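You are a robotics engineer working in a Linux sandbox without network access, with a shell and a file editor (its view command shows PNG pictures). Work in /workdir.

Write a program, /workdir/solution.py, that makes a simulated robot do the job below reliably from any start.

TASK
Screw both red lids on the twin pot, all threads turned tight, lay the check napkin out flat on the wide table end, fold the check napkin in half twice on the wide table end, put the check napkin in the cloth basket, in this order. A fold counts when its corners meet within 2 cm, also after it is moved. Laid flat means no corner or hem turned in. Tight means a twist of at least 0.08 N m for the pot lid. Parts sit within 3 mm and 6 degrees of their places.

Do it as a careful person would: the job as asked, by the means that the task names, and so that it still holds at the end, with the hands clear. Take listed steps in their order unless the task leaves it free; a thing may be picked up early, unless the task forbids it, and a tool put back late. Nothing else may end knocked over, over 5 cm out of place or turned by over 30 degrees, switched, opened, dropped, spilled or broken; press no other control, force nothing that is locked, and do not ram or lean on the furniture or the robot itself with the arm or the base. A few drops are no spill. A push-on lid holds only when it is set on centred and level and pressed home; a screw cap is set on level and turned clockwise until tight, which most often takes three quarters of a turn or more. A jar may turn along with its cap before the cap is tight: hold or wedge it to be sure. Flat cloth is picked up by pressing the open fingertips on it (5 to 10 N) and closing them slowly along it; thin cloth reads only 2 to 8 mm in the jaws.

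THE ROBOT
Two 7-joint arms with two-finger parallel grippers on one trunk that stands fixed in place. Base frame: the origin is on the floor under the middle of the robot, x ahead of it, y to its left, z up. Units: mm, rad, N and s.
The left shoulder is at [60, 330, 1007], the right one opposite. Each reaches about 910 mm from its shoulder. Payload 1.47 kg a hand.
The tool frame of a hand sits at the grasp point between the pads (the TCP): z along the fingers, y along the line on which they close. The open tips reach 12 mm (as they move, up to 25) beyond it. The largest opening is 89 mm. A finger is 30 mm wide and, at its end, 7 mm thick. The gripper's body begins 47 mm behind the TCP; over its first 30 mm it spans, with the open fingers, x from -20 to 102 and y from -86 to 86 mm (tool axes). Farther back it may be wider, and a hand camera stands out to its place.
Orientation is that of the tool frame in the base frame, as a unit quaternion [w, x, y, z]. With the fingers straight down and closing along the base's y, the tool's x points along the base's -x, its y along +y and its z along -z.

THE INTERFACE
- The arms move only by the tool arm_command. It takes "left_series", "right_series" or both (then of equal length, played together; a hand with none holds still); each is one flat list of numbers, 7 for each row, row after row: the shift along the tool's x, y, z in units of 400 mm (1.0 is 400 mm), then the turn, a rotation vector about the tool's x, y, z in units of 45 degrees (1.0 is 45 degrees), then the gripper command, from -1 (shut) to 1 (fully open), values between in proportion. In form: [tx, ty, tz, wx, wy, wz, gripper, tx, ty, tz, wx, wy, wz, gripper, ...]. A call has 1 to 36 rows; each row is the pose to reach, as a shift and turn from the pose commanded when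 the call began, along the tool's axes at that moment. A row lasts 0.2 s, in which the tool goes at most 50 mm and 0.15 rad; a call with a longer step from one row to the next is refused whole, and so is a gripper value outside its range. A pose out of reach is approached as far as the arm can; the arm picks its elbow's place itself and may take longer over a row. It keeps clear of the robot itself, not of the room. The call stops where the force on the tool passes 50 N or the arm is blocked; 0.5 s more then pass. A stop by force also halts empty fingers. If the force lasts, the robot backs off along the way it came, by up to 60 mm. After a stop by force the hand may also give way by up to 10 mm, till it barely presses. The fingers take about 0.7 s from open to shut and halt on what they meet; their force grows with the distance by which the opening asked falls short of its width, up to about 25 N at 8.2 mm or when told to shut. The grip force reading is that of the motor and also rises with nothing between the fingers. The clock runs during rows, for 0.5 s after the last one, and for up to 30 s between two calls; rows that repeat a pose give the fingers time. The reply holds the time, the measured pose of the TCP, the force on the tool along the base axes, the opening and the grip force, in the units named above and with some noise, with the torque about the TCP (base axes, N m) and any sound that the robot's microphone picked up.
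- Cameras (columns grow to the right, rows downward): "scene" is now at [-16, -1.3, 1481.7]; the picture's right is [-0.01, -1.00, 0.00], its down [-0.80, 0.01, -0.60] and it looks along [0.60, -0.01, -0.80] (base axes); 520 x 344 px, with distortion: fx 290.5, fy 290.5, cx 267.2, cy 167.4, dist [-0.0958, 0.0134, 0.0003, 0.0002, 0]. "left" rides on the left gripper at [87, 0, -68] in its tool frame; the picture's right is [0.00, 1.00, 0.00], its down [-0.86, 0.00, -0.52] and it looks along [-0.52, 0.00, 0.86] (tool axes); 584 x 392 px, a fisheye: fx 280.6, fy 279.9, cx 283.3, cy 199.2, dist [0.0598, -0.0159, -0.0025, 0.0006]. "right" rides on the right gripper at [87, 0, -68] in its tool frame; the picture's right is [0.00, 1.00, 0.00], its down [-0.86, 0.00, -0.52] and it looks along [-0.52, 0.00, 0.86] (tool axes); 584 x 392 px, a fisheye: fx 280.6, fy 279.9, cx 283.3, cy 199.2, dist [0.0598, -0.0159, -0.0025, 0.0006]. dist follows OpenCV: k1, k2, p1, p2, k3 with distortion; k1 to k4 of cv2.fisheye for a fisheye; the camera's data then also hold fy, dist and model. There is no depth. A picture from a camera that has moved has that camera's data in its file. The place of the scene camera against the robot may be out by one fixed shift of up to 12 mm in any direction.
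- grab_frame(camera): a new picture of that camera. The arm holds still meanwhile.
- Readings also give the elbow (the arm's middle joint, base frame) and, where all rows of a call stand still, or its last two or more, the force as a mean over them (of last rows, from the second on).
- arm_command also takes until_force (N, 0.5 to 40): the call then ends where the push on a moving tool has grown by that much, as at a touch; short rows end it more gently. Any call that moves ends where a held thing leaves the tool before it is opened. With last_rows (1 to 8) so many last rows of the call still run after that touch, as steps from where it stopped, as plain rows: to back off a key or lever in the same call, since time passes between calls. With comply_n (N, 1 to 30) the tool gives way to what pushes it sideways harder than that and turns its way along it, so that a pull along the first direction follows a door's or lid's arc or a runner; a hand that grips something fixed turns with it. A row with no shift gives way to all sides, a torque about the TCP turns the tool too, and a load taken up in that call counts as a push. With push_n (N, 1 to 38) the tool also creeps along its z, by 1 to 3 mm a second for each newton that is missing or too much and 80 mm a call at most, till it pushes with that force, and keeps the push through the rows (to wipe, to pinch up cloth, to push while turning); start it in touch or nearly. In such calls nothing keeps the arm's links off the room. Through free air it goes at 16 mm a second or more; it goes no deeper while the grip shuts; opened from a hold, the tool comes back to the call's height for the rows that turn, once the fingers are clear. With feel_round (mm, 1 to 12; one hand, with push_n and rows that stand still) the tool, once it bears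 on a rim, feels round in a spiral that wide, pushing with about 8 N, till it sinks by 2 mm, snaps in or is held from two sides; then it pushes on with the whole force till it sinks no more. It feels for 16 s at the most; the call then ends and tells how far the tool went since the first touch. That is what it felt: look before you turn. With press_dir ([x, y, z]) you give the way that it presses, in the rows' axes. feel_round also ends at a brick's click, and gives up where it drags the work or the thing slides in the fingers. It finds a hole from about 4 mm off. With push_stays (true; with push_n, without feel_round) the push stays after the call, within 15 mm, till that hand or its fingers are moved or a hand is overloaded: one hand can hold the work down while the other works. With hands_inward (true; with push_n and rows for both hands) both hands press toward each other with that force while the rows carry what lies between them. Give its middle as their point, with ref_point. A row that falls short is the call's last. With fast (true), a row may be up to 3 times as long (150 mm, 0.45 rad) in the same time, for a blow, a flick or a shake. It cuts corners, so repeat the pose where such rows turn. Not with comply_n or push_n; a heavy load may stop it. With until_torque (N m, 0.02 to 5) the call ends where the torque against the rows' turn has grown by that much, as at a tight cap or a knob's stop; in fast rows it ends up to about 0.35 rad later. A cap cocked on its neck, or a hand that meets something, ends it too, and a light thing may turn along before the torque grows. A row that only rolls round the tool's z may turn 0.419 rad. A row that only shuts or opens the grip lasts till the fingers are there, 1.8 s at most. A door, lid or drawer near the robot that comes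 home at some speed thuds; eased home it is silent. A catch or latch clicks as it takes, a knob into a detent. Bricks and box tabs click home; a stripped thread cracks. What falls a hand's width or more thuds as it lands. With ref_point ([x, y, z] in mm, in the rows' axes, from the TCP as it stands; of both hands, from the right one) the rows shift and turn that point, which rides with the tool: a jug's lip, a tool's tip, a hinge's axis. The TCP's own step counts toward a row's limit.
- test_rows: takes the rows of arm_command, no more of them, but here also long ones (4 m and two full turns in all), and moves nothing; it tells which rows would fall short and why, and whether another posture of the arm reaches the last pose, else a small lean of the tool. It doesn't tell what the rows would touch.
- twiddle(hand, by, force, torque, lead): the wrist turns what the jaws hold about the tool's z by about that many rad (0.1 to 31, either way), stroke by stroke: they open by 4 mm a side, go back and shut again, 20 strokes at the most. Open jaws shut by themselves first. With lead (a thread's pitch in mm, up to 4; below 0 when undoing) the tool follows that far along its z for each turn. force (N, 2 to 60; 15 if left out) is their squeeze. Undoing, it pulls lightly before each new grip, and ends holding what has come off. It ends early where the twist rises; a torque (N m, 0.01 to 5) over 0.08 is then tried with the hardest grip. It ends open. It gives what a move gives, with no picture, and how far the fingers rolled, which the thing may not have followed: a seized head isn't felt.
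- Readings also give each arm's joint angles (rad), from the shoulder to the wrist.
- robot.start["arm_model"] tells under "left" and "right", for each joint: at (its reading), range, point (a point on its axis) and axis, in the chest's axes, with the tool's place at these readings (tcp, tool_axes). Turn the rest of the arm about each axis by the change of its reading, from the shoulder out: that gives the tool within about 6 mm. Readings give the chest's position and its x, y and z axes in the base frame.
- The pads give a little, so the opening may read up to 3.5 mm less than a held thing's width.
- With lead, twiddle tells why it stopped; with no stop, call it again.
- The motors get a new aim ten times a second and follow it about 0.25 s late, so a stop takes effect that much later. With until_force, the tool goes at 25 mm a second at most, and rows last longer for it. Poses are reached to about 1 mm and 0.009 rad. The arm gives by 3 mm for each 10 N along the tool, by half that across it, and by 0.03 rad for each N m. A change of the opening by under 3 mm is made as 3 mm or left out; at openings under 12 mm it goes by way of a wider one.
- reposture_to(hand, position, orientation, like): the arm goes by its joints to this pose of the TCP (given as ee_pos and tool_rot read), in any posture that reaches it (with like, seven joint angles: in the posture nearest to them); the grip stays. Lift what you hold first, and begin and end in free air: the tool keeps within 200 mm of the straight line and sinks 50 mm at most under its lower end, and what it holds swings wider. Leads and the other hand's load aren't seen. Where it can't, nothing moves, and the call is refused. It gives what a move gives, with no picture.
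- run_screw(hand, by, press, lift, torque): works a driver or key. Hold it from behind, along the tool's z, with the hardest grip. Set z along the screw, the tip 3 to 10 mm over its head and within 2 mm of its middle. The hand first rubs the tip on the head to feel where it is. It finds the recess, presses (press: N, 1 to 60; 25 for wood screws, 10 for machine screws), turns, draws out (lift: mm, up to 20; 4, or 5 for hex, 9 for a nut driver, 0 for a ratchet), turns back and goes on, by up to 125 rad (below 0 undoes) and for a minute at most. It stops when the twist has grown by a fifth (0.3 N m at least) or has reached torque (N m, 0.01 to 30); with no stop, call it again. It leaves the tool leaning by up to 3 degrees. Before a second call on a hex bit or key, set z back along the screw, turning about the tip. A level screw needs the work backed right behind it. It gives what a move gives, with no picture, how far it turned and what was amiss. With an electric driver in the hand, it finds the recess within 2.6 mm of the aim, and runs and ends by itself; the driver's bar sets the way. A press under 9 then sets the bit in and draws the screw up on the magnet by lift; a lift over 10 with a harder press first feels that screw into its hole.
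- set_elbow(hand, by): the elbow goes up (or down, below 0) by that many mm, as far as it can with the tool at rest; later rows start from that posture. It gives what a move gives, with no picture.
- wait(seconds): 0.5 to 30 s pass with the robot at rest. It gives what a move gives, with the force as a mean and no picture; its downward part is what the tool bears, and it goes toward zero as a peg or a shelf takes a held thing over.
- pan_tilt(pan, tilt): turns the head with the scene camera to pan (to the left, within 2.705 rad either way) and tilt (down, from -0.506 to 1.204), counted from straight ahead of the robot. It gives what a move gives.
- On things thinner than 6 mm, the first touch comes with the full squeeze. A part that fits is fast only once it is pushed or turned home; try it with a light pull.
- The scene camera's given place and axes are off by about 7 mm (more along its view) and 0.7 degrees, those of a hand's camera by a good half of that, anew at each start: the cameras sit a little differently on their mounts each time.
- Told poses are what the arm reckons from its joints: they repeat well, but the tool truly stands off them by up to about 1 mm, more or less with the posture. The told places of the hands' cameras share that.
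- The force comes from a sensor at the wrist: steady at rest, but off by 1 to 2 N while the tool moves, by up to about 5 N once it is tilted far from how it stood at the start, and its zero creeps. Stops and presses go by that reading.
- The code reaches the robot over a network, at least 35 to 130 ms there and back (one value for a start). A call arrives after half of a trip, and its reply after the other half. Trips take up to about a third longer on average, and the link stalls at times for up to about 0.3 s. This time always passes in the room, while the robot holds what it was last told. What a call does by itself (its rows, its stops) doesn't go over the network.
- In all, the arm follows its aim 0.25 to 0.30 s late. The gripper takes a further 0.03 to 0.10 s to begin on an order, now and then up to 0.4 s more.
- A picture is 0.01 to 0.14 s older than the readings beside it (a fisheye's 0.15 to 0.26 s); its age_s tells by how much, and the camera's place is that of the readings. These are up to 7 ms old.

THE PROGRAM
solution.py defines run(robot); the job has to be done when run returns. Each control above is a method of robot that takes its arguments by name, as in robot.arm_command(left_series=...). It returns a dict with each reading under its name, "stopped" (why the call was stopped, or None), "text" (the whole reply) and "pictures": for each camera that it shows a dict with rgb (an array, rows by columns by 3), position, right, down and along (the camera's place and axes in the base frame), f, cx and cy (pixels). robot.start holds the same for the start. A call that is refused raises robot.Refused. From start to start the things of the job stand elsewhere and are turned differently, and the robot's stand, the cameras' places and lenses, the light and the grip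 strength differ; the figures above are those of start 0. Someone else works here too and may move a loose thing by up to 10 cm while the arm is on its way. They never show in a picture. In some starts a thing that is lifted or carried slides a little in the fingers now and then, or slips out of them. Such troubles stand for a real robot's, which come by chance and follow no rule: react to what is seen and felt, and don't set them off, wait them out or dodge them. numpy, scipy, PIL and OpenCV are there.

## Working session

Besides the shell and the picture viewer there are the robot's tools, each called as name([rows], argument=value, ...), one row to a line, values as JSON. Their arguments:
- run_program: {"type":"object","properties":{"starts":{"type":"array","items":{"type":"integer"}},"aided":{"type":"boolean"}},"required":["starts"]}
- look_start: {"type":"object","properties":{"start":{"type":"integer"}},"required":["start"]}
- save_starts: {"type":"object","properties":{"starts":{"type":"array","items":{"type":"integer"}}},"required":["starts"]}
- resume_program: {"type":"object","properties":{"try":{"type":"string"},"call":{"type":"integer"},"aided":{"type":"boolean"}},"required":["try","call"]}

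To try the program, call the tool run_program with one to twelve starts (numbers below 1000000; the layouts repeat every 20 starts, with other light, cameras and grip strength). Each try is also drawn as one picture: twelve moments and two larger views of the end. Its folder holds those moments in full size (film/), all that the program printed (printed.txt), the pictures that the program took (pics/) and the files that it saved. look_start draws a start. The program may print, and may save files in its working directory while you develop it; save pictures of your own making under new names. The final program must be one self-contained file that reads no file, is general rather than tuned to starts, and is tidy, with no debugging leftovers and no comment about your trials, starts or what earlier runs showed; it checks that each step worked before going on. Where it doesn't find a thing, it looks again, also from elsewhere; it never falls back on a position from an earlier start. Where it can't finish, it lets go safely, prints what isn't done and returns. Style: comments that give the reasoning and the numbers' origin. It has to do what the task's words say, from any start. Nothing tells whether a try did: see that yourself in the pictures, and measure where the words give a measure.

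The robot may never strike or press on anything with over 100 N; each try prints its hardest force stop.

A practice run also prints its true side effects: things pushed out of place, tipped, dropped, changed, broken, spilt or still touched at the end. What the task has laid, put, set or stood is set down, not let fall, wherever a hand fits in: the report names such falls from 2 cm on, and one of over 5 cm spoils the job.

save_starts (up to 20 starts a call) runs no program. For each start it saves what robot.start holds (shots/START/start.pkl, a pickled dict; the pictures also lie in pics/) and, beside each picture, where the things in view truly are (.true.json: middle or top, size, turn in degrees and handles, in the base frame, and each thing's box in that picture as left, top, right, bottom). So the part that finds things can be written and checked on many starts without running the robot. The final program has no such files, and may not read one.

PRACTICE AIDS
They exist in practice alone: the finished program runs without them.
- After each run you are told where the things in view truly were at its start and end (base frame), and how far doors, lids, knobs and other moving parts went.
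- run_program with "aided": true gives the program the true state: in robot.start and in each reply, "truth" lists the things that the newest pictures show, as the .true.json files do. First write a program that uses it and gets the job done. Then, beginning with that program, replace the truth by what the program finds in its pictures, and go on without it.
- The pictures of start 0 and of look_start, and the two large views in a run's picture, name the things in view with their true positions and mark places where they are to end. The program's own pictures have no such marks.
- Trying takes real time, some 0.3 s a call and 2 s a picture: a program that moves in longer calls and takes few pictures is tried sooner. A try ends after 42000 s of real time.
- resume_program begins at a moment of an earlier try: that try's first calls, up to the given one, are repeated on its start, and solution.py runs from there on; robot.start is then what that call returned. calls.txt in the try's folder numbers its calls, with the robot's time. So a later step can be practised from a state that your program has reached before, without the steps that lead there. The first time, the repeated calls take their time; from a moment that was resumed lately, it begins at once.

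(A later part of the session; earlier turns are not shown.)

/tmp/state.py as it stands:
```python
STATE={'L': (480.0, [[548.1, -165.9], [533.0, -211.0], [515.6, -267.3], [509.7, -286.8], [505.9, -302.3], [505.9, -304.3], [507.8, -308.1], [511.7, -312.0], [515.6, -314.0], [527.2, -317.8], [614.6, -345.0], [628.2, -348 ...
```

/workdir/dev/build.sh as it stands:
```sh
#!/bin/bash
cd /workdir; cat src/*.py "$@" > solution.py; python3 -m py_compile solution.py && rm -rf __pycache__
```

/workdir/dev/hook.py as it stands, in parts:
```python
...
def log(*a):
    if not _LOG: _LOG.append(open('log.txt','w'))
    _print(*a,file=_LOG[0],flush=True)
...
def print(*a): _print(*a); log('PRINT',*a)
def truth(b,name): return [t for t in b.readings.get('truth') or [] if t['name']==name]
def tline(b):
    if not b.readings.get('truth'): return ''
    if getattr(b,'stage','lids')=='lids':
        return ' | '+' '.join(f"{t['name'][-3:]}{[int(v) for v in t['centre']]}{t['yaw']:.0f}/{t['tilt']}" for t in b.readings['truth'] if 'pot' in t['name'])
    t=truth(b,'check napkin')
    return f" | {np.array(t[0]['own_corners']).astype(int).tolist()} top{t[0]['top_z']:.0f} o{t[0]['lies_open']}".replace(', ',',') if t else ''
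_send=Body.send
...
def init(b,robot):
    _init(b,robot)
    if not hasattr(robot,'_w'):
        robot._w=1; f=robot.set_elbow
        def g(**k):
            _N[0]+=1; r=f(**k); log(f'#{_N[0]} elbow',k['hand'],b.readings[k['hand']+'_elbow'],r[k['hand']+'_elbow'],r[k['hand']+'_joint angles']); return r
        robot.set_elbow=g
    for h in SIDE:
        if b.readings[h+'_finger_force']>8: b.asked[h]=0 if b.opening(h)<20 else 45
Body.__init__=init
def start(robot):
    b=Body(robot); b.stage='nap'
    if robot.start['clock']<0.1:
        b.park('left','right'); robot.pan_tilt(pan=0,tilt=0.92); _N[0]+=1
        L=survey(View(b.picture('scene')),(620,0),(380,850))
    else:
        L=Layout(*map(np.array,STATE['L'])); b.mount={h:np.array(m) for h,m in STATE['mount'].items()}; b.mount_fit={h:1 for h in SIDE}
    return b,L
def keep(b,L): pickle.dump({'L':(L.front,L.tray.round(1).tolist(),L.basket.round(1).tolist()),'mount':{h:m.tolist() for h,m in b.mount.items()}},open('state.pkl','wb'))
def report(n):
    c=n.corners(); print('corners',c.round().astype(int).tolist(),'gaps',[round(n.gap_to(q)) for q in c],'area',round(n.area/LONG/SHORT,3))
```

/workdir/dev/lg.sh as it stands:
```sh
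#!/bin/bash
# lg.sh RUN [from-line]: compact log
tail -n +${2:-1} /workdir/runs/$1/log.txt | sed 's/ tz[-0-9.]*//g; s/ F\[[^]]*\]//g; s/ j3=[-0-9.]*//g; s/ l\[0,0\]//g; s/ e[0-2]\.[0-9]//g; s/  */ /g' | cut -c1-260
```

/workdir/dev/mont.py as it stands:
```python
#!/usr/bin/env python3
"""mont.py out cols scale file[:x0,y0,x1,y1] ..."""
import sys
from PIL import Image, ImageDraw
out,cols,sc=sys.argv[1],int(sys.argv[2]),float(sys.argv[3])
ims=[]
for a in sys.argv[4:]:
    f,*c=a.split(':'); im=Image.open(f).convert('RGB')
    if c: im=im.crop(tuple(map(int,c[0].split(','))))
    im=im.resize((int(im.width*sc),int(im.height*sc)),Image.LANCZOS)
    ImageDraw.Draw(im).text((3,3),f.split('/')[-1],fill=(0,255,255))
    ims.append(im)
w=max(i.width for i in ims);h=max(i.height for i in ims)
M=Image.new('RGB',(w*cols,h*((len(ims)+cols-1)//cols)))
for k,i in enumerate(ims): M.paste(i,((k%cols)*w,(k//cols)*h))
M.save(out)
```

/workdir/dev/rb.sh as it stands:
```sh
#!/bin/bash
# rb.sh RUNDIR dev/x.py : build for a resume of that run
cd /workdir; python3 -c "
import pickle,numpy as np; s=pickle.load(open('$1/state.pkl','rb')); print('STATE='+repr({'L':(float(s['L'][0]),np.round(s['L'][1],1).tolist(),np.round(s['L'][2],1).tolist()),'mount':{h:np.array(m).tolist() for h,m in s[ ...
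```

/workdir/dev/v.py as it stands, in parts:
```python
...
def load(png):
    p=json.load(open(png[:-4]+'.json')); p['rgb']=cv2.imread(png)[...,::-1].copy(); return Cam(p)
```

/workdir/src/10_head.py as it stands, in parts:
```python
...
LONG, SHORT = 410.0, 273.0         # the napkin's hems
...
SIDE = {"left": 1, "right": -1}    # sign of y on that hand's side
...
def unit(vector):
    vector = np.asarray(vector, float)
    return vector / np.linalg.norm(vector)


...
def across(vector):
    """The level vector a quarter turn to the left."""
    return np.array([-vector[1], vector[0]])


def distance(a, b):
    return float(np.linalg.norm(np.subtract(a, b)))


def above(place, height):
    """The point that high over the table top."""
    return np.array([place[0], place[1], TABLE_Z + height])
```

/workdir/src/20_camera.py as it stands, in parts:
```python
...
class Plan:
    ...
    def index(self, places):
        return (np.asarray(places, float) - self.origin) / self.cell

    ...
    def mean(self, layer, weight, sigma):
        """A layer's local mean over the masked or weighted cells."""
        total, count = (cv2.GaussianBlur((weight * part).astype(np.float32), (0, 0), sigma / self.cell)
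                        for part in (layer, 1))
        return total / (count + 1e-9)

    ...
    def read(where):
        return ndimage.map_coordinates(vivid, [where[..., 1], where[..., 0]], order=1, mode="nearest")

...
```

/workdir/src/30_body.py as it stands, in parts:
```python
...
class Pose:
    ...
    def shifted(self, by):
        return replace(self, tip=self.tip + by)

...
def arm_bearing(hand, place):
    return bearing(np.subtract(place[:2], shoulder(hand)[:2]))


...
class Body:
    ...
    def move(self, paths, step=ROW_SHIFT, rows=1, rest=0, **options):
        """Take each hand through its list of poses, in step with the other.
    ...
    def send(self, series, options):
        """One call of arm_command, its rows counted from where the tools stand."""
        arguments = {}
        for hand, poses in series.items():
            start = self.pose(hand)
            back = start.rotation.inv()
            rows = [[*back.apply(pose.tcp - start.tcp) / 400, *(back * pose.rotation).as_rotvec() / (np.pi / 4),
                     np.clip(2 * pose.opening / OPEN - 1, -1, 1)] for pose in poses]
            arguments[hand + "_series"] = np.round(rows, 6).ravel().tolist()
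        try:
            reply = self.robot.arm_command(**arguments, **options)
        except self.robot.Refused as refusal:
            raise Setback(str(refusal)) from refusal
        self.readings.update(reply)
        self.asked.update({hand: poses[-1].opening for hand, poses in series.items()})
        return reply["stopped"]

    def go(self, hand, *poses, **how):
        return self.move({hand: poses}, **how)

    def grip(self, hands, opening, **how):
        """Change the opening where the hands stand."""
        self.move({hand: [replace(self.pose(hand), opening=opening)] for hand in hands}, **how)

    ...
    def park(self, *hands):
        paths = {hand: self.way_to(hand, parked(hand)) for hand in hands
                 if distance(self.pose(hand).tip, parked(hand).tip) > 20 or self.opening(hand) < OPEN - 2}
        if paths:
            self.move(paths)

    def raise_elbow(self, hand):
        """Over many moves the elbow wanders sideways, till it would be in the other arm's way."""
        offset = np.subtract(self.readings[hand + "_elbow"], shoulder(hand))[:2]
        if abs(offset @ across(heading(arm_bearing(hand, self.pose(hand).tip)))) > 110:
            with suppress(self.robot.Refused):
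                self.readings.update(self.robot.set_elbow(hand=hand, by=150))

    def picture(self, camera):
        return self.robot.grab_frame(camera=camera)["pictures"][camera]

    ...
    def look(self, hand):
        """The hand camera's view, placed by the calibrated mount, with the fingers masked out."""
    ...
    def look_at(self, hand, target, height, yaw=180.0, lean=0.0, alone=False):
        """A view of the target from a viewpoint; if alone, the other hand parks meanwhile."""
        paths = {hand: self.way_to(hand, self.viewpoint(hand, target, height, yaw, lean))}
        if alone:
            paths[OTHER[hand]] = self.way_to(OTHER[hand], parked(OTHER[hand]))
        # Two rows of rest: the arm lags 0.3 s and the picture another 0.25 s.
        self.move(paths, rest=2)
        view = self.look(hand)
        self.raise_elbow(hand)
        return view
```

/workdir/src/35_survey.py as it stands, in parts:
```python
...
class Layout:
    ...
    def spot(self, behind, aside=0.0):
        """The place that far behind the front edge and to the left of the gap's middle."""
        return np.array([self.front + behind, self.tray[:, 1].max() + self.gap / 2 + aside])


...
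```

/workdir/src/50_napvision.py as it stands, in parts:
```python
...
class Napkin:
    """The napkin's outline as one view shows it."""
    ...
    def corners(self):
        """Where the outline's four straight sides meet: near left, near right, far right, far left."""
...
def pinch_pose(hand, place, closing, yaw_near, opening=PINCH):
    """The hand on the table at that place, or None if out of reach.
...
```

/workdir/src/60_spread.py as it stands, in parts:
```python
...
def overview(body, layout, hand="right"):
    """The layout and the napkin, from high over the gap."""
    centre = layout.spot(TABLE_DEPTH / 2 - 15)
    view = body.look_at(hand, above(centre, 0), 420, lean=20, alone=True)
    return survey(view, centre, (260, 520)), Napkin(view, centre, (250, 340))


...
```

View /tmp/m.png

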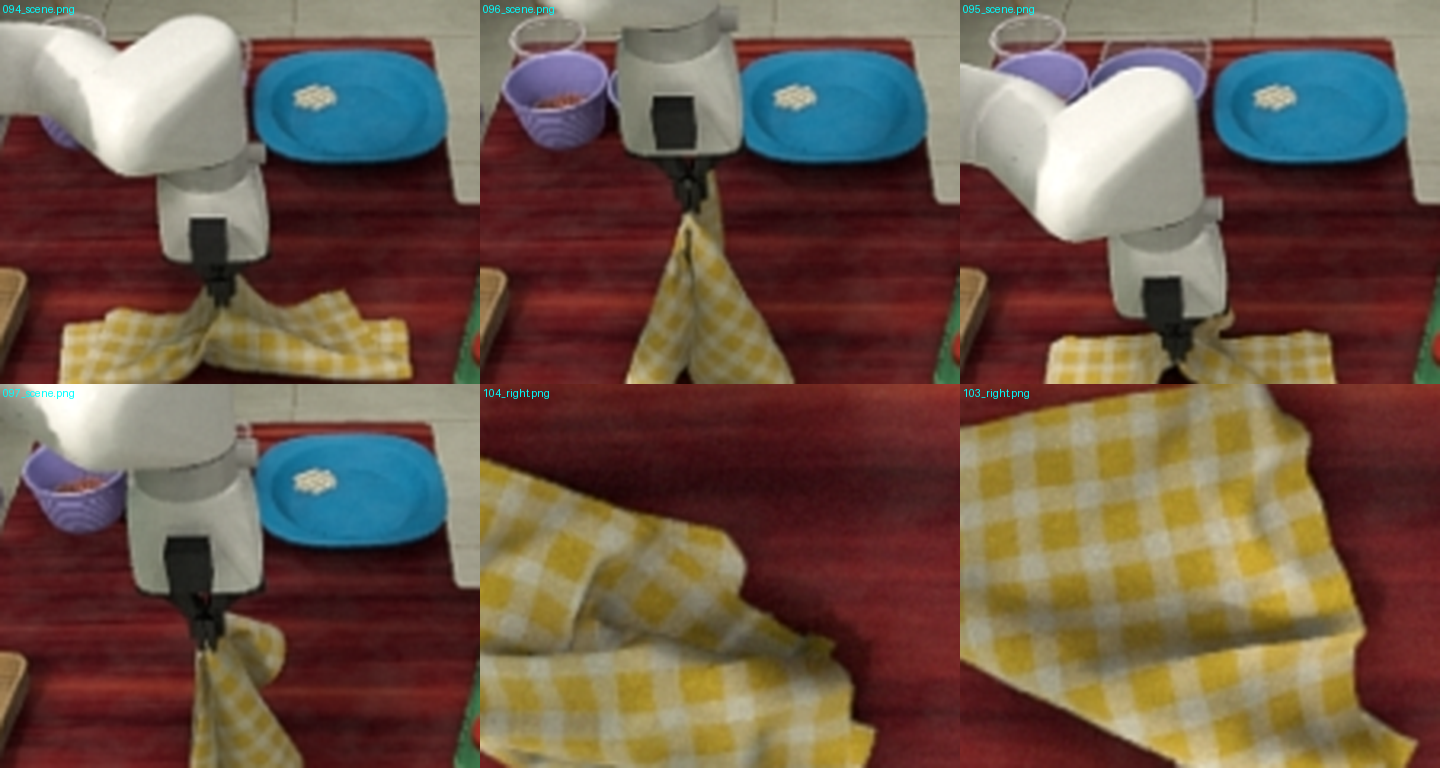

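```bash
cd /workdir; cat > dev/n4.py <<'E'
def run(robot):
    b,L=start(robot); keep(b,L)
    n=Napkin(b.look('right'),L.spot(165),(250,340)); c=n.corners()
    along=unit(c[0]+c[3]-c[1]-c[2]); mid=(c[2]+c[3])/2+across(along)*20
    b.park('right'); h='left'
    for op,f,rows in ((32,20,5),(32,2,5),(32,8,20),(60,8,8),(32,8,1)):
        log('TEST',op,f,rows)
        pose=pinch_pose(h,mid,along,180,op)
        b.go(h,pose.shifted([0,0,30]),pose.shifted([0,0,5]),rows=2)
        b.go(h,b.pose(h),rows=4,push_n=f)
        b.go(h,replace(b.pose(h),opening=0),rows=rows,push_n=f)
        p=b.pose(h)
        b.go(h,p.shifted([0,0,45]),step=22)
        b.go(h,p.shifted([0,0,3]),step=22)
        b.go(h,replace(b.pose(h),opening=op+25),rows=5,push_n=f)
        b.go(h,b.pose(h).shifted([0,0,35]))
E
dev/rb.sh runs/018_start9 dev/n4.py
```

```text
(no output)
```

resume_program(try="018_start9", call=61, aided=true)

```text
start 9: the program crashed; ended at 180 s after 9 calls; force stops 0; side effects: none; picture: runs/021_start9/film.png
truly, at the start (base frame, mm): twin pot middle [683.0, -279.0, 759.0], turned -107.0 degrees; pot lid middle [595.0, -206.0, 731.0], turned -107.0 degrees; pot lid middle [569.0, -292.0, 731.0], turned -107.0 degrees; check napkin middle [681.0, 71.0, 739.0], its own corners [[618.0, 124.0, 724.0], [660.0, -10.0, 731.0], [633.0, -40.0, 738.0], [725.0, 144.0, 721.0]], 30% lying open; wide table end top [665.0, 50.0, 720.0], turned 90.0 degrees; cloth basket top [616.0, 481.0, 724.0], turned -97.0 degrees; dish cloth middle [581.0, -551.0, 723.0], its own corners [[644.0, -607.0, 721.0], [645.0, -600.0, 723.0], [642.0, -600.0, 724.0], [639.0, -605.0, 725.0]], 27% lying open; food container middle [760.0, -540.0, 746.0], turned 94.0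 degrees
truly, at the end (base frame, mm): twin pot middle [683.0, -279.0, 759.0], turned -107.0 degrees; pot lid middle [595.0, -206.0, 731.0], turned -107.0 degrees; pot lid middle [569.0, -292.0, 731.0], turned -107.0 degrees; check napkin middle [604.0, 92.0, 724.0], its own corners [[675.0, 277.0, 721.0], [669.0, -95.0, 721.0], [689.0, -83.0, 721.0], [676.0, 268.0, 721.0]], 47% lying open; wide table end top [665.0, 50.0, 720.0], turned 90.0 degrees; cloth basket top [616.0, 481.0, 724.0], turned -97.0 degrees; pot tray middle [630.0, -263.0, 726.0], turned -107.0 degrees; dish cloth middle [581.0, -551.0, 723.0], its own corners [[644.0, -607.0, 721.0], [645.0, -600.0, 723.0], [642.0, -600.0, 724.0], [639.0, -605.0, 725.0]], 27% lying open; wide bowl middle [1012.0, 174.0, 761.0], turned 90.0 degrees; cloth basket middle [616.0, 481.0, 737.0], turned -97.0 degrees; square plate middle [1030.0, -51.0, 738.0], turned 90.0 degrees; ribbed bowl middle [1020.0, 329.0, 761.0], turned 90.0 degrees
Traceback (most recent call last):
  File "solution.py", line 942, in run
    b.go(h,b.pose(h).shifted([0,0,35]))
    ~~~~^^^^^^^^^^^^^^^^^^^^^^^^^^^^^^^
  File "solution.py", line 404, in go
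    return self.move({hand: poses}, **how)
           ~~~~~~~~~^^^^^^^^^^^^^^^^^^^^^^
  File "solution.py", line 376, in move
    raise Setback(stopped)
<run_path>.Setback: stopped in row 1 (left hand): the held thing left the tool; the commanded pose is now the measured one
```

```bash
cd /workdir && dev/lg.sh 021_start9
```

```text
#1 pic right
#2 t=156.3 R[351,-440,238] y180 op88.7 | [[651,300,721],[648,-109,721],[656,-114,721],[654,294,721]] top746 o0.5
TEST 32 20 5
#3 t=159.5 L[636,94,4] y180 op32.0 | [[651,300,721],[648,-109,721],[656,-114,721],[654,294,721]] top746 o0.5
#4 t=160.9 L[639,92,1] y180 l[1,0] e5.0 op32.6 {'push_n': 20} | [[651,299,721],[648,-109,721],[657,-114,721],[654,294,721]] top746 o0.5
#5 t=167.5 L[641,91,2] y180 l[1,0] op6.1 {'push_n': 20} | [[667,283,721],[659,-102,721],[667,-105,721],[670,278,721]] top747 o0.47
#6 t=168.7 L[637,95,31] y180 e16.6 op2.0 | [[668,284,721],[661,-99,721],[680,-89,721],[669,280,721]] top762 o0.48
#7 t=169.6 L[641,90,5] y180 l[1,0] op2.0 | [[668,285,721],[660,-101,721],[680,-91,721],[669,280,721]] top745 o0.48
#8 t=178.8 L[644,90,-20] y181 l[1,0] e25.0 op61.2 {'push_n': 20} | [[675,277,721],[669,-95,721],[689,-83,721],[676,268,721]] top747 o0.47
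#9 t=179.8 L[642,90,9] y181 l[1,0] e6.4 op55.8 stopped in row 1 (left hand): the held thing left the tool; the commanded pose is now the measured one | [[675,277,721],[669,-95,721],[689,-83,721],[676,268,721]] top749 o0.47
```

```bash
cd /workdir; cat > dev/n4.py <<'E'
def run(robot):
    b,L=start(robot); keep(b,L)
    n=Napkin(b.look('right'),L.spot(165),(250,340)); c=n.corners()
    along=unit(c[0]+c[3]-c[1]-c[2]); mid=(c[2]+c[3])/2+across(along)*20
    b.park('right'); h='left'
    for op,f,rows in ((32,10,5),(32,3,5),(55,8,12),(32,8,20)):
        log('TEST',op,f,rows)
        pose=pinch_pose(h,mid,along,180,op)
        b.go(h,pose.shifted([0,0,30]),pose.shifted([0,0,5]),rows=2)
        b.go(h,b.pose(h),rows=4,push_n=f)
        b.go(h,replace(b.pose(h),opening=0),rows=rows,push_n=f)
        p=b.pose(h); b.picture(h)
        b.go(h,p.shifted([0,0,50]),step=22); b.picture(h)
        b.go(h,p.shifted([0,0,4]),step=22)
        b.grip([h],op+20)
        b.go(h,b.pose(h).shifted([0,0,35]))
        # smooth the ridge away
        b.go(h,replace(pose,opening=10).shifted([0,-70,35]),replace(pose,opening=10).shifted([0,-70,4]),rows=2)
        b.go(h,b.pose(h),b.pose(h).shifted([0,-35,0]),rows=3,push_n=3)
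        b.go(h,b.pose(h).shifted([0,0,35]))
        t=np.array(truth(b,'check napkin')[0]['own_corners'])[:,:2]; mid=t.mean(0)-[20,0]
E
dev/rb.sh runs/018_start9 dev/n4.py
```

```text
(no output)
```

resume_program(try="018_start9", call=61, aided=true)

```text
start 9: the program crashed; ended at 208 s after 41 calls; force stops 0; side effects: cover cloth is still touched; picture: runs/022_start9/film.png
truly, at the start (base frame, mm): twin pot middle [683.0, -279.0, 759.0], turned -107.0 degrees; pot lid middle [595.0, -206.0, 731.0], turned -107.0 degrees; pot lid middle [569.0, -292.0, 731.0], turned -107.0 degrees; check napkin middle [681.0, 71.0, 739.0], its own corners [[618.0, 124.0, 724.0], [660.0, -10.0, 731.0], [633.0, -40.0, 738.0], [725.0, 144.0, 721.0]], 30% lying open; wide table end top [665.0, 50.0, 720.0], turned 90.0 degrees; cloth basket top [616.0, 481.0, 724.0], turned -97.0 degrees; dish cloth middle [581.0, -551.0, 723.0], its own corners [[644.0, -607.0, 721.0], [645.0, -600.0, 723.0], [642.0, -600.0, 724.0], [639.0, -605.0, 725.0]], 27% lying open; food container middle [760.0, -540.0, 746.0], turned 94.0 degrees
truly, at the end (base frame, mm): twin pot middle [683.0, -279.0, 759.0], turned -107.0 degrees; pot lid middle [595.0, -206.0, 731.0], turned -107.0 degrees; pot lid middle [569.0, -292.0, 731.0], turned -107.0 degrees; check napkin middle [621.0, 73.0, 724.0], its own corners [[697.0, 219.0, 721.0], [684.0, -88.0, 721.0], [728.0, -51.0, 721.0], [696.0, 211.0, 721.0]], 41% lying open; wide table end top [665.0, 50.0, 720.0], turned 90.0 degrees; pot tray middle [630.0, -263.0, 726.0], turned -107.0 degrees; wide bowl middle [1012.0, 174.0, 761.0], turned 90.0 degrees; dish cloth middle [581.0, -551.0, 723.0], its own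 corners [[644.0, -607.0, 721.0], [645.0, -600.0, 723.0], [642.0, -600.0, 724.0], [639.0, -605.0, 725.0]], 27% lying open; square plate middle [1030.0, -51.0, 738.0], turned 90.0 degrees; cloth basket middle [616.0, 481.0, 737.0], turned -97.0 degrees; ribbed bowl middle [1020.0, 329.0, 761.0], turned 90.0 degrees
Traceback (most recent call last):
  File "solution.py", line 937, in run
    b.go(h,replace(b.pose(h),opening=0),rows=rows,push_n=f)
    ~~~~^^^^^^^^^^^^^^^^^^^^^^^^^^^^^^^^^^^^^^^^^^^^^^^^^^^
  File "solution.py", line 404, in go
    return self.move({hand: poses}, **how)
           ~~~~~~~~~^^^^^^^^^^^^^^^^^^^^^^
  File "solution.py", line 376, in move
    raise Setback(stopped)
<run_path>.Setback: stopped in row 17 (left hand): the held thing left the tool; the commanded pose is now the measured one
```

```bash
cd /workdir && dev/lg.sh 022_start9; python3 dev/mont.py /tmp/m.png 4 1.6 $(for f in runs/022_start9/pics/*_left.png; do echo $f:180,190,390,392; done)
```

```text
#1 pic right
#2 t=157.0 R[352,-439,238] y180 op88.7 | [[651,300,721],[648,-109,721],[656,-114,721],[654,294,721]] top746 o0.5
TEST 32 10 5
#3 t=160.5 L[636,93,5] y180 op32.3 | [[651,300,721],[648,-109,721],[656,-114,721],[654,294,721]] top746 o0.5
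#4 t=161.9 L[637,92,2] y180 e3.5 op32.6 {'push_n': 10} | [[651,300,721],[648,-109,721],[656,-114,721],[654,294,721]] top746 o0.5
#5 t=163.9 L[638,92,1] y181 op2.0 {'push_n': 10} | [[666,285,721],[660,-98,721],[670,-100,721],[669,279,721]] top748 o0.47
#6 pic left
#7 t=165.2 L[636,94,44] y180 e8.5 op2.0 | [[666,285,721],[661,-98,721],[684,-82,721],[670,271,721]] top776 o0.47
#8 pic left
#9 t=166.2 L[639,91,6] y181 op2.0 | [[666,287,721],[660,-101,721],[683,-85,721],[670,272,721]] top745 o0.48
#10 t=167.4 L[639,91,6] y180 op52.0 | [[666,287,721],[660,-101,721],[683,-85,721],[670,273,721]] top745 o0.49
#11 t=168.2 L[638,91,40] y180 op52.0 | [[666,287,721],[660,-101,721],[683,-85,721],[670,273,721]] top745 o0.49
#12 t=169.6 L[637,24,5] y181 op10.5 | [[666,287,721],[660,-101,721],[683,-85,721],[670,273,721]] top745 o0.49
#13 t=171.3 L[638,-10,2] y181 op10.5 {'push_n': 3} | [[667,274,721],[652,-136,721],[677,-122,721],[672,260,721]] top745 o0.5
#14 t=172.3 L[637,-10,34] y181 op10.5 | [[667,273,721],[652,-137,721],[676,-123,721],[672,259,721]] top745 o0.5
TEST 32 3 5
#15 t=173.7 L[646,67,5] y181 op32.0 | [[667,273,721],[652,-137,721],[676,-123,721],[672,259,721]] top745 o0.5
#16 t=175.1 L[647,68,2] y181 e3.4 op32.3 {'push_n': 3} | [[667,273,721],[652,-137,721],[676,-123,721],[672,259,721]] top745 o0.5
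#17 t=177.7 L[647,67,2] y181 op2.7 {'push_n': 3} | [[677,257,721],[662,-125,721],[688,-109,721],[682,242,721]] top745 o0.48
#18 pic left
#19 t=178.9 L[646,68,50] y181 op2.7 | [[681,242,721],[668,-109,721],[693,-92,721],[685,227,721]] top791 o0.44
#20 pic left
#21 t=180.0 L[648,66,9] y181 e3.3 op2.7 | [[681,243,721],[670,-106,721],[693,-92,721],[685,229,721]] top758 o0.44
#22 t=181.2 L[648,67,6] y181 e3.3 op51.7 | [[681,245,721],[673,-102,721],[696,-89,721],[684,232,721]] top756 o0.44
#23 t=182.0 L[647,67,41] y181 op51.7 | [[681,245,721],[673,-102,721],[696,-89,721],[684,232,721]] top757 o0.44
#24 t=183.4 L[647,-2,4] y181 op9.2 | [[681,245,721],[673,-102,721],[696,-89,721],[684,232,721]] top757 o0.45
#25 t=184.7 L[647,-10,2] y181 e26.5 op9.2 {'push_n': 3} ['left hand out of reach, approached as far as the arm can: row 4 (row 4: joint 1 at its end (1 is at the shoulder); short by 3.0 mm and 0.0 rad)'] | [[681,245,721],[672,-109,721],[696,-97,721],[684,232,7
#26 t=185.7 L[648,-10,35] y181 op9.2 | [[681,245,721],[672,-110,721],[695,-98,721],[684,232,721]] top756 o0.45
TEST 55 8 12
#27 t=187.1 L[663,66,4] y181 op55.1 | [[681,245,721],[672,-110,721],[695,-98,721],[684,232,721]] top756 o0.45
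#28 t=188.4 L[663,65,-1] y180 e5.4 op56.1 {'push_n': 8} | [[681,245,721],[672,-110,721],[695,-98,721],[684,232,721]] top756 o0.45
#29 t=193.6 L[664,64,2] y180 e3.3 op11.2 {'push_n': 8} | [[693,227,721],[685,-90,721],[706,-76,721],[696,213,721]] top759 o0.42
#30 pic left
#31 t=194.9 L[662,65,47] y180 e5.8 op10.9 | [[696,213,721],[687,-81,721],[710,-67,721],[699,198,721]] top802 o0.39
#32 pic left
#33 t=195.9 L[665,64,7] y180 op10.9 | [[696,215,721],[685,-86,721],[708,-72,721],[696,206,721]] top763 o0.41
#34 t=197.3 L[664,64,6] y180 op74.8 | [[695,216,721],[685,-87,721],[707,-73,721],[695,208,721]] top761 o0.41
#35 t=198.1 L[664,65,41] y180 op74.8 | [[695,217,721],[685,-87,721],[707,-73,721],[695,208,721]] top760 o0.41
#36 t=199.1 L[663,6,36] y181 e32.8 op10.5 ['left hand out of reach, approached as far as the arm can: row 2 (row 2: joint 1 at its end (1 is at the shoulder); short by 10.0 mm and 0.0 rad)'] | [[695,217,721],[685,-87,721],[707,-73,721],[695,208,721]] top760 o0
#37 t=200.5 L[664,6,31] y181 e35.2 op10.5 {'push_n': 3} ['left hand out of reach, approached as far as the arm can: row 4 (row 4: joint 1 at its end (1 is at the shoulder); short by 10.0 mm and 0.0 rad)'] | [[695,217,721],[685,-87,721],[707,-73,721],[695,208,7
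#38 t=201.2 L[664,7,34] y181 e31.5 op10.5 ['left hand out of reach, approached as far as the arm can: row 1 (row 1: joint 1 at its end (1 is at the shoulder); short by 32.0 mm and 0.0 rad)'] | [[695,217,721],[685,-87,721],[707,-73,721],[695,208,721]] top760 o0
TEST 32 8 20
#39 t=202.6 L[675,65,5] y181 op31.6 | [[692,222,721],[684,-88,721],[707,-74,721],[692,213,721]] top750 o0.41
#40 t=204.0 L[676,66,3] y181 op32.0 {'push_n': 8} | [[692,222,721],[684,-88,721],[707,-74,721],[692,213,721]] top750 o0.41
#41 t=208.4 L[676,65,3] y181 op5.4 {'push_n': 8} stopped in row 17 (left hand): the held thing left the tool; the commanded pose is now the measured one | [[697,219,721],[684,-88,721],[728,-51,721],[696,211,721]] top752 o0.41
```

View /tmp/m.png

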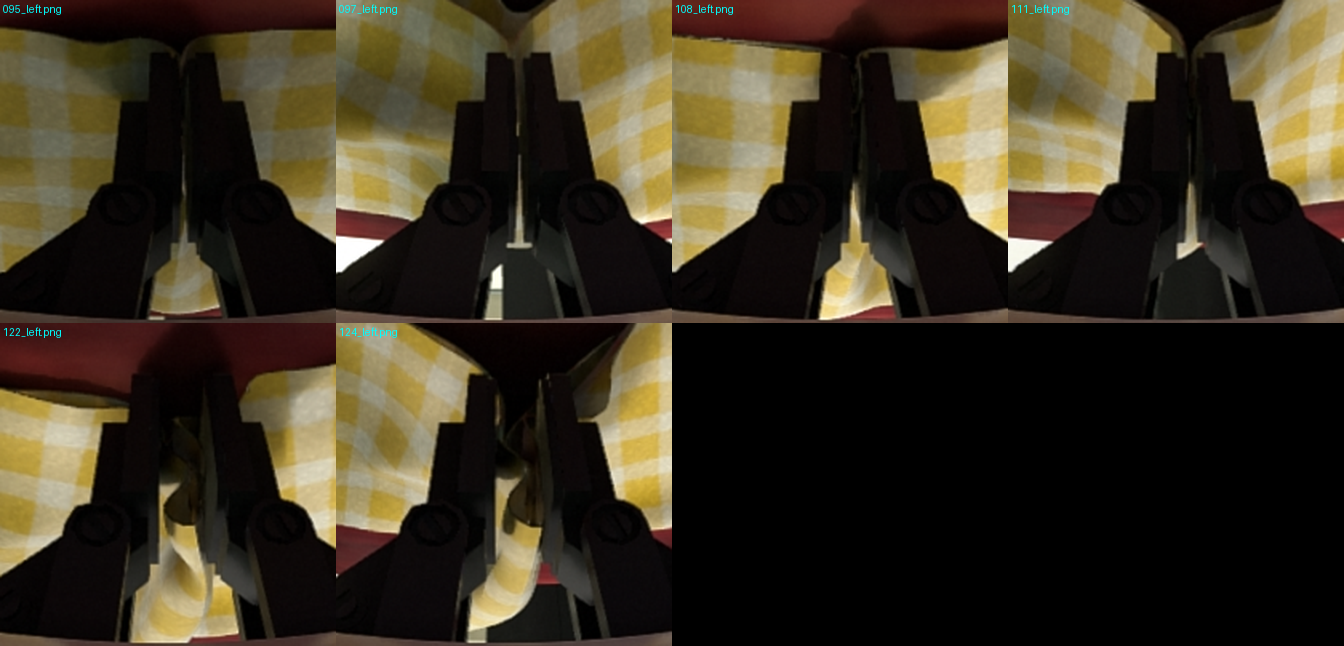

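```bash
cd /workdir; python3 - <<'E'
import pickle,glob,numpy as np
np.set_printoptions(suppress=True,linewidth=200,precision=2)
s=pickle.load(open('shots/9/start.pkl','rb'))
for h in ('left','right'):
    m=s['arm_model'][h]; print(h, m.keys() if isinstance(m,dict) else type(m))
    for j in m['joints']: print(j)
    print(m.get('tcp'),m.get('tool_axes'))
for r in ('014_start9','016_start9','018_start9','022_start9'):
  for f in sorted(glob.glob(f'runs/{r}/v*.pkl')):
    d=pickle.load(open(f,'rb'))['readings']
    print(f[5:],np.array(d['left_ee_pos']).round(),np.array(d['left_joint angles']),np.array(d['left_elbow']).round(),'|',np.array(d['right_ee_pos']).round(),np.array(d['right_joint angles']),np.array(d['right_elbow']).round())
E
```

```text
left dict_keys(['at', 'range', 'point', 'axis', 'slides', 'tcp', 'tool_axes'])Traceback (most recent call last):
  File "<stdin>", line 6, in <module>
KeyError: 'joints'
```

```bash
cd /workdir && python3 - <<'E'
import pickle,glob,numpy as np
np.set_printoptions(suppress=True,linewidth=200,precision=2)
s=pickle.load(open('shots/9/start.pkl','rb'))
for h in ('left','right'):
    m=s['arm_model'][h]
    for k,v in m.items(): print(h,k,v)
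for r in ('014_start9','016_start9','018_start9','022_start9'):
  for f in sorted(glob.glob(f'runs/{r}/v*.pkl')):
    d=pickle.load(open(f,'rb'))['readings']
    print(f[5:-4],np.array(d['left_ee_pos']).round(),np.array(d['left_joint angles']),np.array(d['left_elbow']).round(),'|',np.array(d['right_ee_pos']).round(),np.array(d['right_joint angles']),np.array(d['right_elbow']).round())
E
```

```text
left at [0.64682, -0.39602, -0.26756, 2.10888, -0.10263, 1.41511, -2.72673]
left range [[-3.05433, 3.05433], [-2.02458, 2.05949], [-3.05433, 3.05433], [-0.05236, 3.15905], [-3.05433, 3.05433], [-1.65806, 3.10669], [-3.05433, 3.05433]]
left point [[60.0, 330.0, 0.0], [60.0, 330.0, 0.0], [-30.2, 398.1, 270.3], [15.5, 381.0, 289.9], [339.2, 247.1, 313.5], [339.2, 247.1, 313.5], [408.9, 216.4, 216.6]]
left axis [[0.0, 0.0, -1.0], [0.6026, 0.798, 0.0], [0.3078, -0.2324, -0.9226], [0.3865, 0.9166, -0.102], [-0.9043, 0.3984, 0.1534], [0.4031, 0.9152, -0.0007], [-0.0013, 0.0014, 1.0]]
left slides [False, False, False, False, False, False, False]
left tcp [409.1, 216.2, 66.8]
left tool_axes [[-1.0, 0.0, -0.0013], [0.0, 1.0, -0.0014], [0.0013, -0.0014, -1.0]]
right at [-0.58154, 0.1323, -0.05411, 1.75598, 0.0075, 1.25367, 2.5042]
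right range [[-3.05433, 3.05433], [-2.02458, 2.05949], [-3.05433, 3.05433], [-0.05236, 3.15905], [-3.05433, 3.05433], [-1.65806, 3.10669], [-3.05433, 3.05433]]
right point [[60.0, -330.0, 0.0], [60.0, -330.0, 0.0], [92.3, -351.2, 290.4], [134.2, -382.2, 283.5], [415.4, -589.8, 250.3], [415.4, -589.8, 250.3], [476.5, -635.0, 153.3]]
right axis [[0.0, 0.0, 1.0], [0.5494, 0.8356, 0.0], [0.1102, -0.0725, 0.9913], [0.5934, 0.8049, -0.0071], [0.7634, -0.5656, -0.3119], [0.5953, 0.8035, 0.0], [-0.0001, 0.0, -1.0]]
right slides [False, False, False, False, False, False, False]
right tcp [476.4, -635.0, 3.5]
right tool_axes [[-1.0, 0.0002, 0.0001], [0.0002, 1.0, 0.0], [-0.0001, 0.0, -1.0]]
014_start9/v003_scene [330. 440. 985.] [-0.26 -0.64 -0.11  2.55 -0.07  1.24 -0.33] [ -70.  301. 1273.] | [ 329. -440.  984.] [-0.17 -0.66 -0.17  2.56 -0.12  1.23 -0.28] [ -77. -315. 1271.]
014_start9/v005_right [330. 440. 985.] [-0.26 -0.64 -0.11  2.55 -0.07  1.24 -0.33] [ -71.  301. 1273.] | [ 560.   91. 1049.] [ 0.37  0.47  0.56  1.33 -0.54  1.21  1.  ] [ 211. -241. 1248.]
014_start9/v007_right [330. 440. 985.] [-0.26 -0.64 -0.11  2.55 -0.07  1.24 -0.33] [ -71.  301. 1273.] | [596. -44. 865.] [ 0.07  0.5   0.52  1.79 -0.5   0.78  0.85] [ 239. -292. 1242.]
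014_start9/v013_left [538. 137. 865.] [ 0.02  0.19  0.39  2.2  -0.29  0.6   0.63] [ 163.  308. 1286.] | [ 579. -134. 1015.] [-0.34  0.37  0.86  1.56 -0.29  1.33 -0.76] [ 203. -339. 1268.]
014_start9/v018_scene [ 579.  327. 1015.] [-0.46  0.16  0.51  1.73 -0.09  1.27 -0.99] [ 154.  348. 1289.] | [ 579. -136. 1015.] [-0.33  0.37  0.84  1.56 -0.28  1.34 -0.77] [ 203. -337. 1268.]
014_start9/v024_left [527. 186. 865.] [ 0.02  0.09  0.3   2.31 -0.19  0.55  0.47] [ 137.  313. 1294.] | [ 709. -113.  825.] [ 0.01  1.    0.59  1.06 -0.52  1.22 -0.76] [ 330. -299. 1128.]
014_start9/v034_right [331. 441. 986.] [-0.21 -0.64 -0.15  2.55 -0.09  1.24 -0.3 ] [ -73.  310. 1272.] | [ 581.   96. 1047.] [-1.74 -0.73  2.08  1.21  0.46  1.22  0.48] [ 141. -126. 1208.]
016_start9/v001_right [331. 441. 986.] [-0.21 -0.64 -0.15  2.55 -0.09  1.24 -0.3 ] [ -73.  310. 1272.] | [ 581.   96. 1046.] [-1.74 -0.73  2.08  1.21  0.46  1.22  0.48] [ 141. -126. 1208.]
016_start9/v010_right [350. 440. 984.] [-0.18 -0.58 -0.16  2.51 -0.09  1.2  -0.28] [ -57.  317. 1281.] | [ 580.   97. 1046.] [-1.71 -0.75  2.02  1.22  0.52  1.22  0.45] [ 137. -122. 1205.]
018_start9/v001_right [350. 440. 984.] [-0.18 -0.58 -0.16  2.51 -0.09  1.2  -0.28] [ -56.  317. 1281.] | [ 580.   96. 1046.] [-1.96 -0.56  2.52  1.24  0.11  1.15  0.64] [ 162. -164. 1232.]
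018_start9/v006_right [349. 441. 983.] [-0.19 -0.58 -0.15  2.52 -0.08  1.2  -0.29] [ -57.  316. 1280.] | [ 580.   95. 1046.] [-1.89 -0.59  2.4   1.25  0.19  1.15  0.6 ] [ 155. -156. 1229.]
018_start9/v010_scene [673. 279. 892.] [0.07 0.57 0.01 1.48 0.   1.11 1.64] [ 261.  315. 1226.] | [674. -89. 892.] [-2.3  -0.9   2.32  1.16  0.63  1.33  1.66] [ 256. -168. 1162.]
018_start9/v016_right [350. 439. 986.] [ 2.25  0.64 -2.7   2.5   0.27  1.24 -0.61] [  -9.  210. 1271.] | [ 582.   98. 1046.] [-1.76 -0.72  2.12  1.21  0.43  1.21  0.5 ] [ 144. -129. 1209.]
022_start9/v001_right [350. 439. 986.] [ 2.25  0.64 -2.7   2.5   0.27  1.24 -0.61] [  -9.  210. 1271.] | [ 581.   98. 1045.] [-1.76 -0.72  2.12  1.21  0.43  1.21  0.5 ] [ 144. -129. 1210.]
022_start9/v006_left [638.  92. 746.] [ 2.92 -1.03 -2.29  1.48 -0.86  1.02  0.86] [ 331.  350. 1128.] | [ 352. -440.  983.] [-2.17  1.14  2.24  2.43 -0.8   1.62  0.42] [ -50. -562. 1158.]
022_start9/v008_left [636.  94. 789.] [ 2.89 -0.97 -2.24  1.49 -0.82  1.09  0.84] [ 322.  354. 1147.] | [ 352. -440.  983.] [-2.17  1.14  2.24  2.43 -0.8   1.62  0.42] [ -50. -562. 1158.]
022_start9/v018_left [647.  67. 747.] [ 2.84 -1.37 -1.85  1.33 -1.3   1.34  0.98] [ 352.  369. 1050.] | [ 351. -440.  983.] [-2.18  1.15  2.24  2.43 -0.8   1.62  0.42] [ -50. -562. 1158.]
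022_start9/v020_left [646.  68. 795.] [ 2.83 -1.31 -1.81  1.34 -1.25  1.41  0.98] [ 348.  370. 1072.] | [ 352. -440.  983.] [-2.18  1.15  2.24  2.43 -0.8   1.62  0.42] [ -50. -562. 1158.]
022_start9/v030_left [664.  64. 747.] [ 2.87 -1.54 -1.65  1.22 -1.51  1.5   0.95] [ 356.  359. 1011.] | [ 352. -440.  984.] [-2.17  1.14  2.24  2.43 -0.8   1.62  0.42] [ -50. -562. 1158.]
022_start9/v032_left [662.  65. 792.] [ 2.87 -1.48 -1.61  1.22 -1.46  1.57  0.95] [ 355.  358. 1033.] | [ 352. -440.  984.] [-2.17  1.14  2.24  2.43 -0.8   1.62  0.42] [ -50. -562. 1158.]
```

```bash
cd /workdir && python3 - <<'E'
import re
s=open('src/30_body.py').read()
a=s.index("    def raise_elbow"); b=s.index("    def picture")
s=s[:a]+'''    def straighten(self, hand):
        """Bring the elbow back over the line from shoulder to hand; the hand must be in free air.

        Row by row the elbow wanders sideways, till the first joint would meet its end."""
        joints, pose = self.readings[hand + "_joint angles"], self.pose(hand)
        if abs(joints[2]) > 0.7:
            turn = arm_bearing(hand, pose.tip)
            first, last = SIDE[hand] * np.radians([-turn, pose.yaw - turn - 180])
            with suppress(self.robot.Refused):
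                self.readings.update(self.robot.reposture_to(
                    hand=hand, position=self.readings[hand + "_ee_pos"], orientation=self.readings[hand + "_tool_rot"],
                    like=[float(first), 0.2, 0.0, joints[3], 0.0, 1.2, float(last)]))

'''+s[b:]
s=s.replace('''        if paths:
            self.move(paths)
''','''        if paths:
            self.move(paths)
        for hand in hands:
            self.straighten(hand)
''')
s=s.replace("        self.raise_elbow(hand)\n","        for moved in paths:\n            self.straighten(moved)\n")
open('src/30_body.py','w').write(s)
s=open('dev/hook.py').read()
a=s.index("        robot._w=1"); b=s.index("    for h in SIDE:\n        if b.readings")
s=s[:a]+'''        robot._w=1; f=robot.reposture_to
        def g(**k):
            _N[0]+=1; h=k['hand']
            try: r=f(**k)
            except robot.Refused as e: log(f'#{_N[0]} reposture REFUSED',e); raise
            log(f'#{_N[0]} t={r["clock"]:.1f} reposture',h,b.readings[h+'_joint angles'],r[h+'_joint angles'],r['stopped'] or ''); return r
        robot.reposture_to=g
'''+s[b:]
open('dev/hook.py','w').write(s)
E
cat > dev/n4.py <<'E'
def run(robot):
    b,L=start(robot); keep(b,L)
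    n=Napkin(b.look('right'),L.spot(165),(250,340)); c=n.corners()
    b.straighten('right'); b.straighten('left')
    along=unit(c[0]+c[3]-c[1]-c[2]); hem=(c[2]+c[3])/2; out=across(along)
    far,near='left','right'
    poses={far:pinch_pose(far,hem+out*17,along,180,42),near:replace(pinch_pose(near,hem+out*(SHORT/2-15),along,360,42))}
    poses[near]=replace(poses[near],lean=-12*out,tip=poses[near].tip+[0,0,3])
    b.go(near,poses[near].shifted([0,-120,150]))
    b.move({h:[p.shifted([0,0,75]),p.shifted([0,0,35]),p.shifted([0,0,5])] for h,p in poses.items()},rows=2)
    b.picture('scene')
    b.move({h:[b.pose(h),replace(b.pose(h),opening=0)] for h in poses},rows=5,push_n=4)
    P={h:b.pose(h) for h in SIDE}
    def go(*st,**k): b.move({h:[P[h].shifted([*(a*along),z]) for a,z in st] for h in SIDE},**k)
    go((0,60),step=22); b.picture(far)
    go((0,LONG/2+18),step=22,rest=3); b.picture('scene')
    go((30,LONG/2-20),(130,70),step=18)
    b.move({h:[replace(P[h].shifted([*(185*along),20]),lean=P[h].lean-25*along)] for h in SIDE},step=15)
    b.grip(SIDE,22)
    b.move({h:[b.pose(h).shifted([*(25*along),30]),b.pose(h).shifted([*(25*along),80])] for h in SIDE},step=15)
    b.park(far)
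    L,n=overview(b,L); report(n)
E
dev/rb.sh runs/018_start9 dev/n4.py
```

```text
(no output)
```

resume_program(try="018_start9", call=61, aided=true)

```text
start 9: the program crashed; ended at 195 s after 18 calls; force stops 1, the hardest at 59 N; side effects: none; picture: runs/023_start9/film.png
truly, at the start (base frame, mm): twin pot middle [683.0, -279.0, 759.0], turned -107.0 degrees; pot lid middle [595.0, -206.0, 731.0], turned -107.0 degrees; pot lid middle [569.0, -292.0, 731.0], turned -107.0 degrees; check napkin middle [681.0, 71.0, 739.0], its own corners [[618.0, 124.0, 724.0], [660.0, -10.0, 731.0], [633.0, -40.0, 738.0], [725.0, 144.0, 721.0]], 30% lying open; wide table end top [665.0, 50.0, 720.0], turned 90.0 degrees; cloth basket top [616.0, 481.0, 724.0], turned -97.0 degrees; dish cloth middle [581.0, -551.0, 723.0], its own corners [[644.0, -607.0, 721.0], [645.0, -600.0, 723.0], [642.0, -600.0, 724.0], [639.0, -605.0, 725.0]], 27% lying open; food container middle [760.0, -540.0, 746.0], turned 94.0 degrees
truly, at the end (base frame, mm): twin pot middle [683.0, -279.0, 759.0], turned -107.0 degrees; pot lid middle [595.0, -206.0, 731.0], turned -107.0 degrees; pot lid middle [569.0, -292.0, 731.0], turned -107.0 degrees; check napkin middle [585.0, 196.0, 727.0], its own corners [[645.0, 125.0, 723.0], [645.0, 123.0, 723.0], [645.0, 108.0, 721.0], [645.0, 140.0, 724.0]], 20% lying open; wide table end top [665.0, 50.0, 720.0], turned 90.0 degrees; cloth basket top [616.0, 481.0, 724.0], turned -97.0 degrees; cloth basket middle [616.0, 481.0, 737.0], turned -97.0 degrees; pastry brush middle [795.0, 590.0, 726.0], turned -94.0 degrees
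Traceback (most recent call last):
  File "solution.py", line 960, in run
    L,n=overview(b,L); report(n)
        ~~~~~~~~^^^^^
  File "solution.py", line 748, in overview
    view = body.look_at(hand, above(centre, 0), 420, lean=20, alone=True)
  File "solution.py", line 480, in look_at
    self.move(paths, rest=2)
    ~~~~~~~~~^^^^^^^^^^^^^^^
  File "solution.py", line 376, in move
    raise Setback(stopped)
<run_path>.Setback: stopped in row 8 (left hand): the force on the tool passed its limit at 59 N (the readings are from after the stop) (hand on the other arm); the commanded pose is now the measured one
```

```bash
cd /workdir && dev/lg.sh 023_start9; ls runs/023_start9/pics
```

```text
#1 pic right
#2 t=156.1 reposture right [-1.758, -0.719, 2.121, 1.208, 0.429, 1.21, 0.497] [0.77, 0.51, -0.007, 1.216, -0.258, 1.176, 0.836] 
#3 t=160.4 reposture left [2.253, 0.639, -2.704, 2.499, 0.269, 1.243, -0.614] [-0.344, -0.578, -0.012, 2.512, -0.012, 1.201, -0.349] 
#4 t=165.9 R[535,-27,154] y361 l[12,0] op42.2 | [[651,300,721],[648,-109,721],[656,-114,721],[654,294,721]] top746 o0.5
#5 t=169.5 L[640,94,6] y181 op42.2 R[535,94,8] y361 l[12,0] op42.2 | [[651,300,721],[648,-109,721],[656,-114,721],[654,294,721]] top746 o0.5
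#6 pic scene
#7 t=177.8 L[640,94,3] y180 e3.2 op8.2 R[538,95,4] y360 l[12,0] e5.2 op2.4 {'push_n': 4} | [[643,285,721],[646,-97,721],[650,-98,721],[644,278,721]] top739 o0.46
#8 t=179.1 L[640,95,61] y181 op2.7 R[536,94,61] y360 l[12,0] e3.5 op2.4 | [[646,269,721],[652,-75,721],[656,-75,721],[647,262,721]] top795 o0.42
#9 pic left
#10 t=182.2 L[640,94,226] y180 op2.7 R[537,95,226] y360 l[12,0] op2.4 | [[647,104,749],[641,90,747],[651,93,756],[644,106,756]] top961 o0.05
#11 pic scene
#12 t=185.7 L[638,224,74] y181 op2.7 R[537,226,75] y360 l[12,0] op2.4 | [[645,125,723],[645,122,723],[645,108,721],[645,140,724]] top809 o0.19
#13 t=187.2 L[639,242,57] y181 l[0,-8] e49.6 op2.7 R[537,236,64] y360 l[12,-5] e59.2 op2.4 ['right hand out of reach, approached as far as the arm can: row 2 (row 2: the arm is stretched; short by 11.0 mm and 0.052 rad)'] | [[645,125,723],[645,123,723],[645,10
#14 t=188.1 L[639,243,57] y181 l[0,-8] op22.1 R[536,236,64] y360 l[12,-5] op22.4 | [[645,125,723],[645,123,723],[645,108,721],[645,140,724]] top754 o0.2
#15 t=188.9 L[638,251,67] y181 l[0,-8] e72.1 op22.1 R[535,236,65] y360 l[12,-5] e83.2 op22.4 ['right hand out of reach, approached as far as the arm can: row 1 (row 1: the arm is stretched; short by 11.0 mm and 0.0 rad)'] | [[645,125,723],[645,123,723],[645,10
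#16 t=190.5 L[552,324,158] y184 l[0,-5] e246.5 op50.3 ['left hand out of reach, approached as far as the arm can: row 5 (row 5: the arm would meet the other arm; short by 39.0 mm and 0.017 rad)'] | [[645,125,723],[645,123,723],[645,108,721],[645,140,724]] top7
#17 t=193.0 reposture left [-1.185, 0.394, 1.25, 2.054, -0.339, 0.976, 0.297] [0.166, 0.147, -0.202, 2.061, 0.154, 0.944, -0.065] 
#18 t=195.3 R[500,241,144] y330 l[17,0] e232.7 op42.2 L[530,331,194] y186 l[3,-5] e215.4 op88.7 stopped in row 8 (left hand): the force on the tool passed its limit at 59 N (the readings are from after the stop) (hand on the other arm); the commanded pose is n
088_right.json
088_right.png
089_right.json
089_right.png
096_scene.json
096_scene.png
100_left.json
100_left.png
102_scene.json
102_scene.png
```

```bash
cd /workdir
python3 - <<'E'
s=open('src/30_body.py').read()
s=s.replace('''        return reply["stopped"]
''','''        if "out of reach" in reply["text"] and not reply["stopped"] and any(
                distance(self.pose(hand).tip, poses[-1].tip) > 12 for hand, poses in series.items()):
            return "the arm fell short"
        return reply["stopped"]
''')
open('src/30_body.py','w').write(s)
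E
cat > dev/n4.py <<'E'
def run(robot):
    b,L=start(robot); keep(b,L)
    n=Napkin(b.look('right'),L.spot(165),(250,340)); c=n.corners()
    b.straighten('right'); b.straighten('left')
    along=unit(c[0]+c[3]-c[1]-c[2]); hem=(c[2]+c[3])/2; out=across(along)
    far,near='left','right'
    poses={far:pinch_pose(far,hem+out*17,along,180,42),near:replace(pinch_pose(near,hem+out*(SHORT/2-15),along,360,42))}
    poses[near]=replace(poses[near],lean=-20*out,tip=poses[near].tip+[0,0,5])
    poses[far]=replace(poses[far],lean=-8*out,tip=poses[far].tip+[0,0,2])
    b.go(near,poses[near].shifted([0,-120,150]))
    b.move({h:[p.shifted([0,0,75]),p.shifted([0,0,35]),p.shifted([0,0,5])] for h,p in poses.items()},rows=2)
    b.move({h:[b.pose(h),replace(b.pose(h),opening=0)] for h in poses},rows=4,push_n=4)
    P={h:b.pose(h) for h in SIDE}; y0=-120-hem[1]; D=LONG/2
    def go(*st,**k): b.move({h:[P[h].shifted([*(a*along),z]) for a,z in st] for h in SIDE},**k)
    go((0,60),step=22)
    go((0,D+12),(y0,D+12),step=30,rest=3)
    go((y0+30,D-25),(y0+D-45,45),step=18)
    go((y0+D-10,8),(y0+D+20,6),step=15)
    b.grip(SIDE,16)
    b.move({h:[b.pose(h).shifted([*(25*along),22]),b.pose(h).shifted([*(25*along),80])] for h in SIDE},step=15)
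    b.move({h:[b.pose(h).shifted([-40*(h==near),130*SIDE[h],40])] for h in SIDE})
    b.park(far)
    L,n=overview(b,L); report(n)
    v=b.look_at('right',above(n.middle,10),170,lean=40)
E
dev/rb.sh runs/018_start9 dev/n4.py
```

```text
(no output)
```

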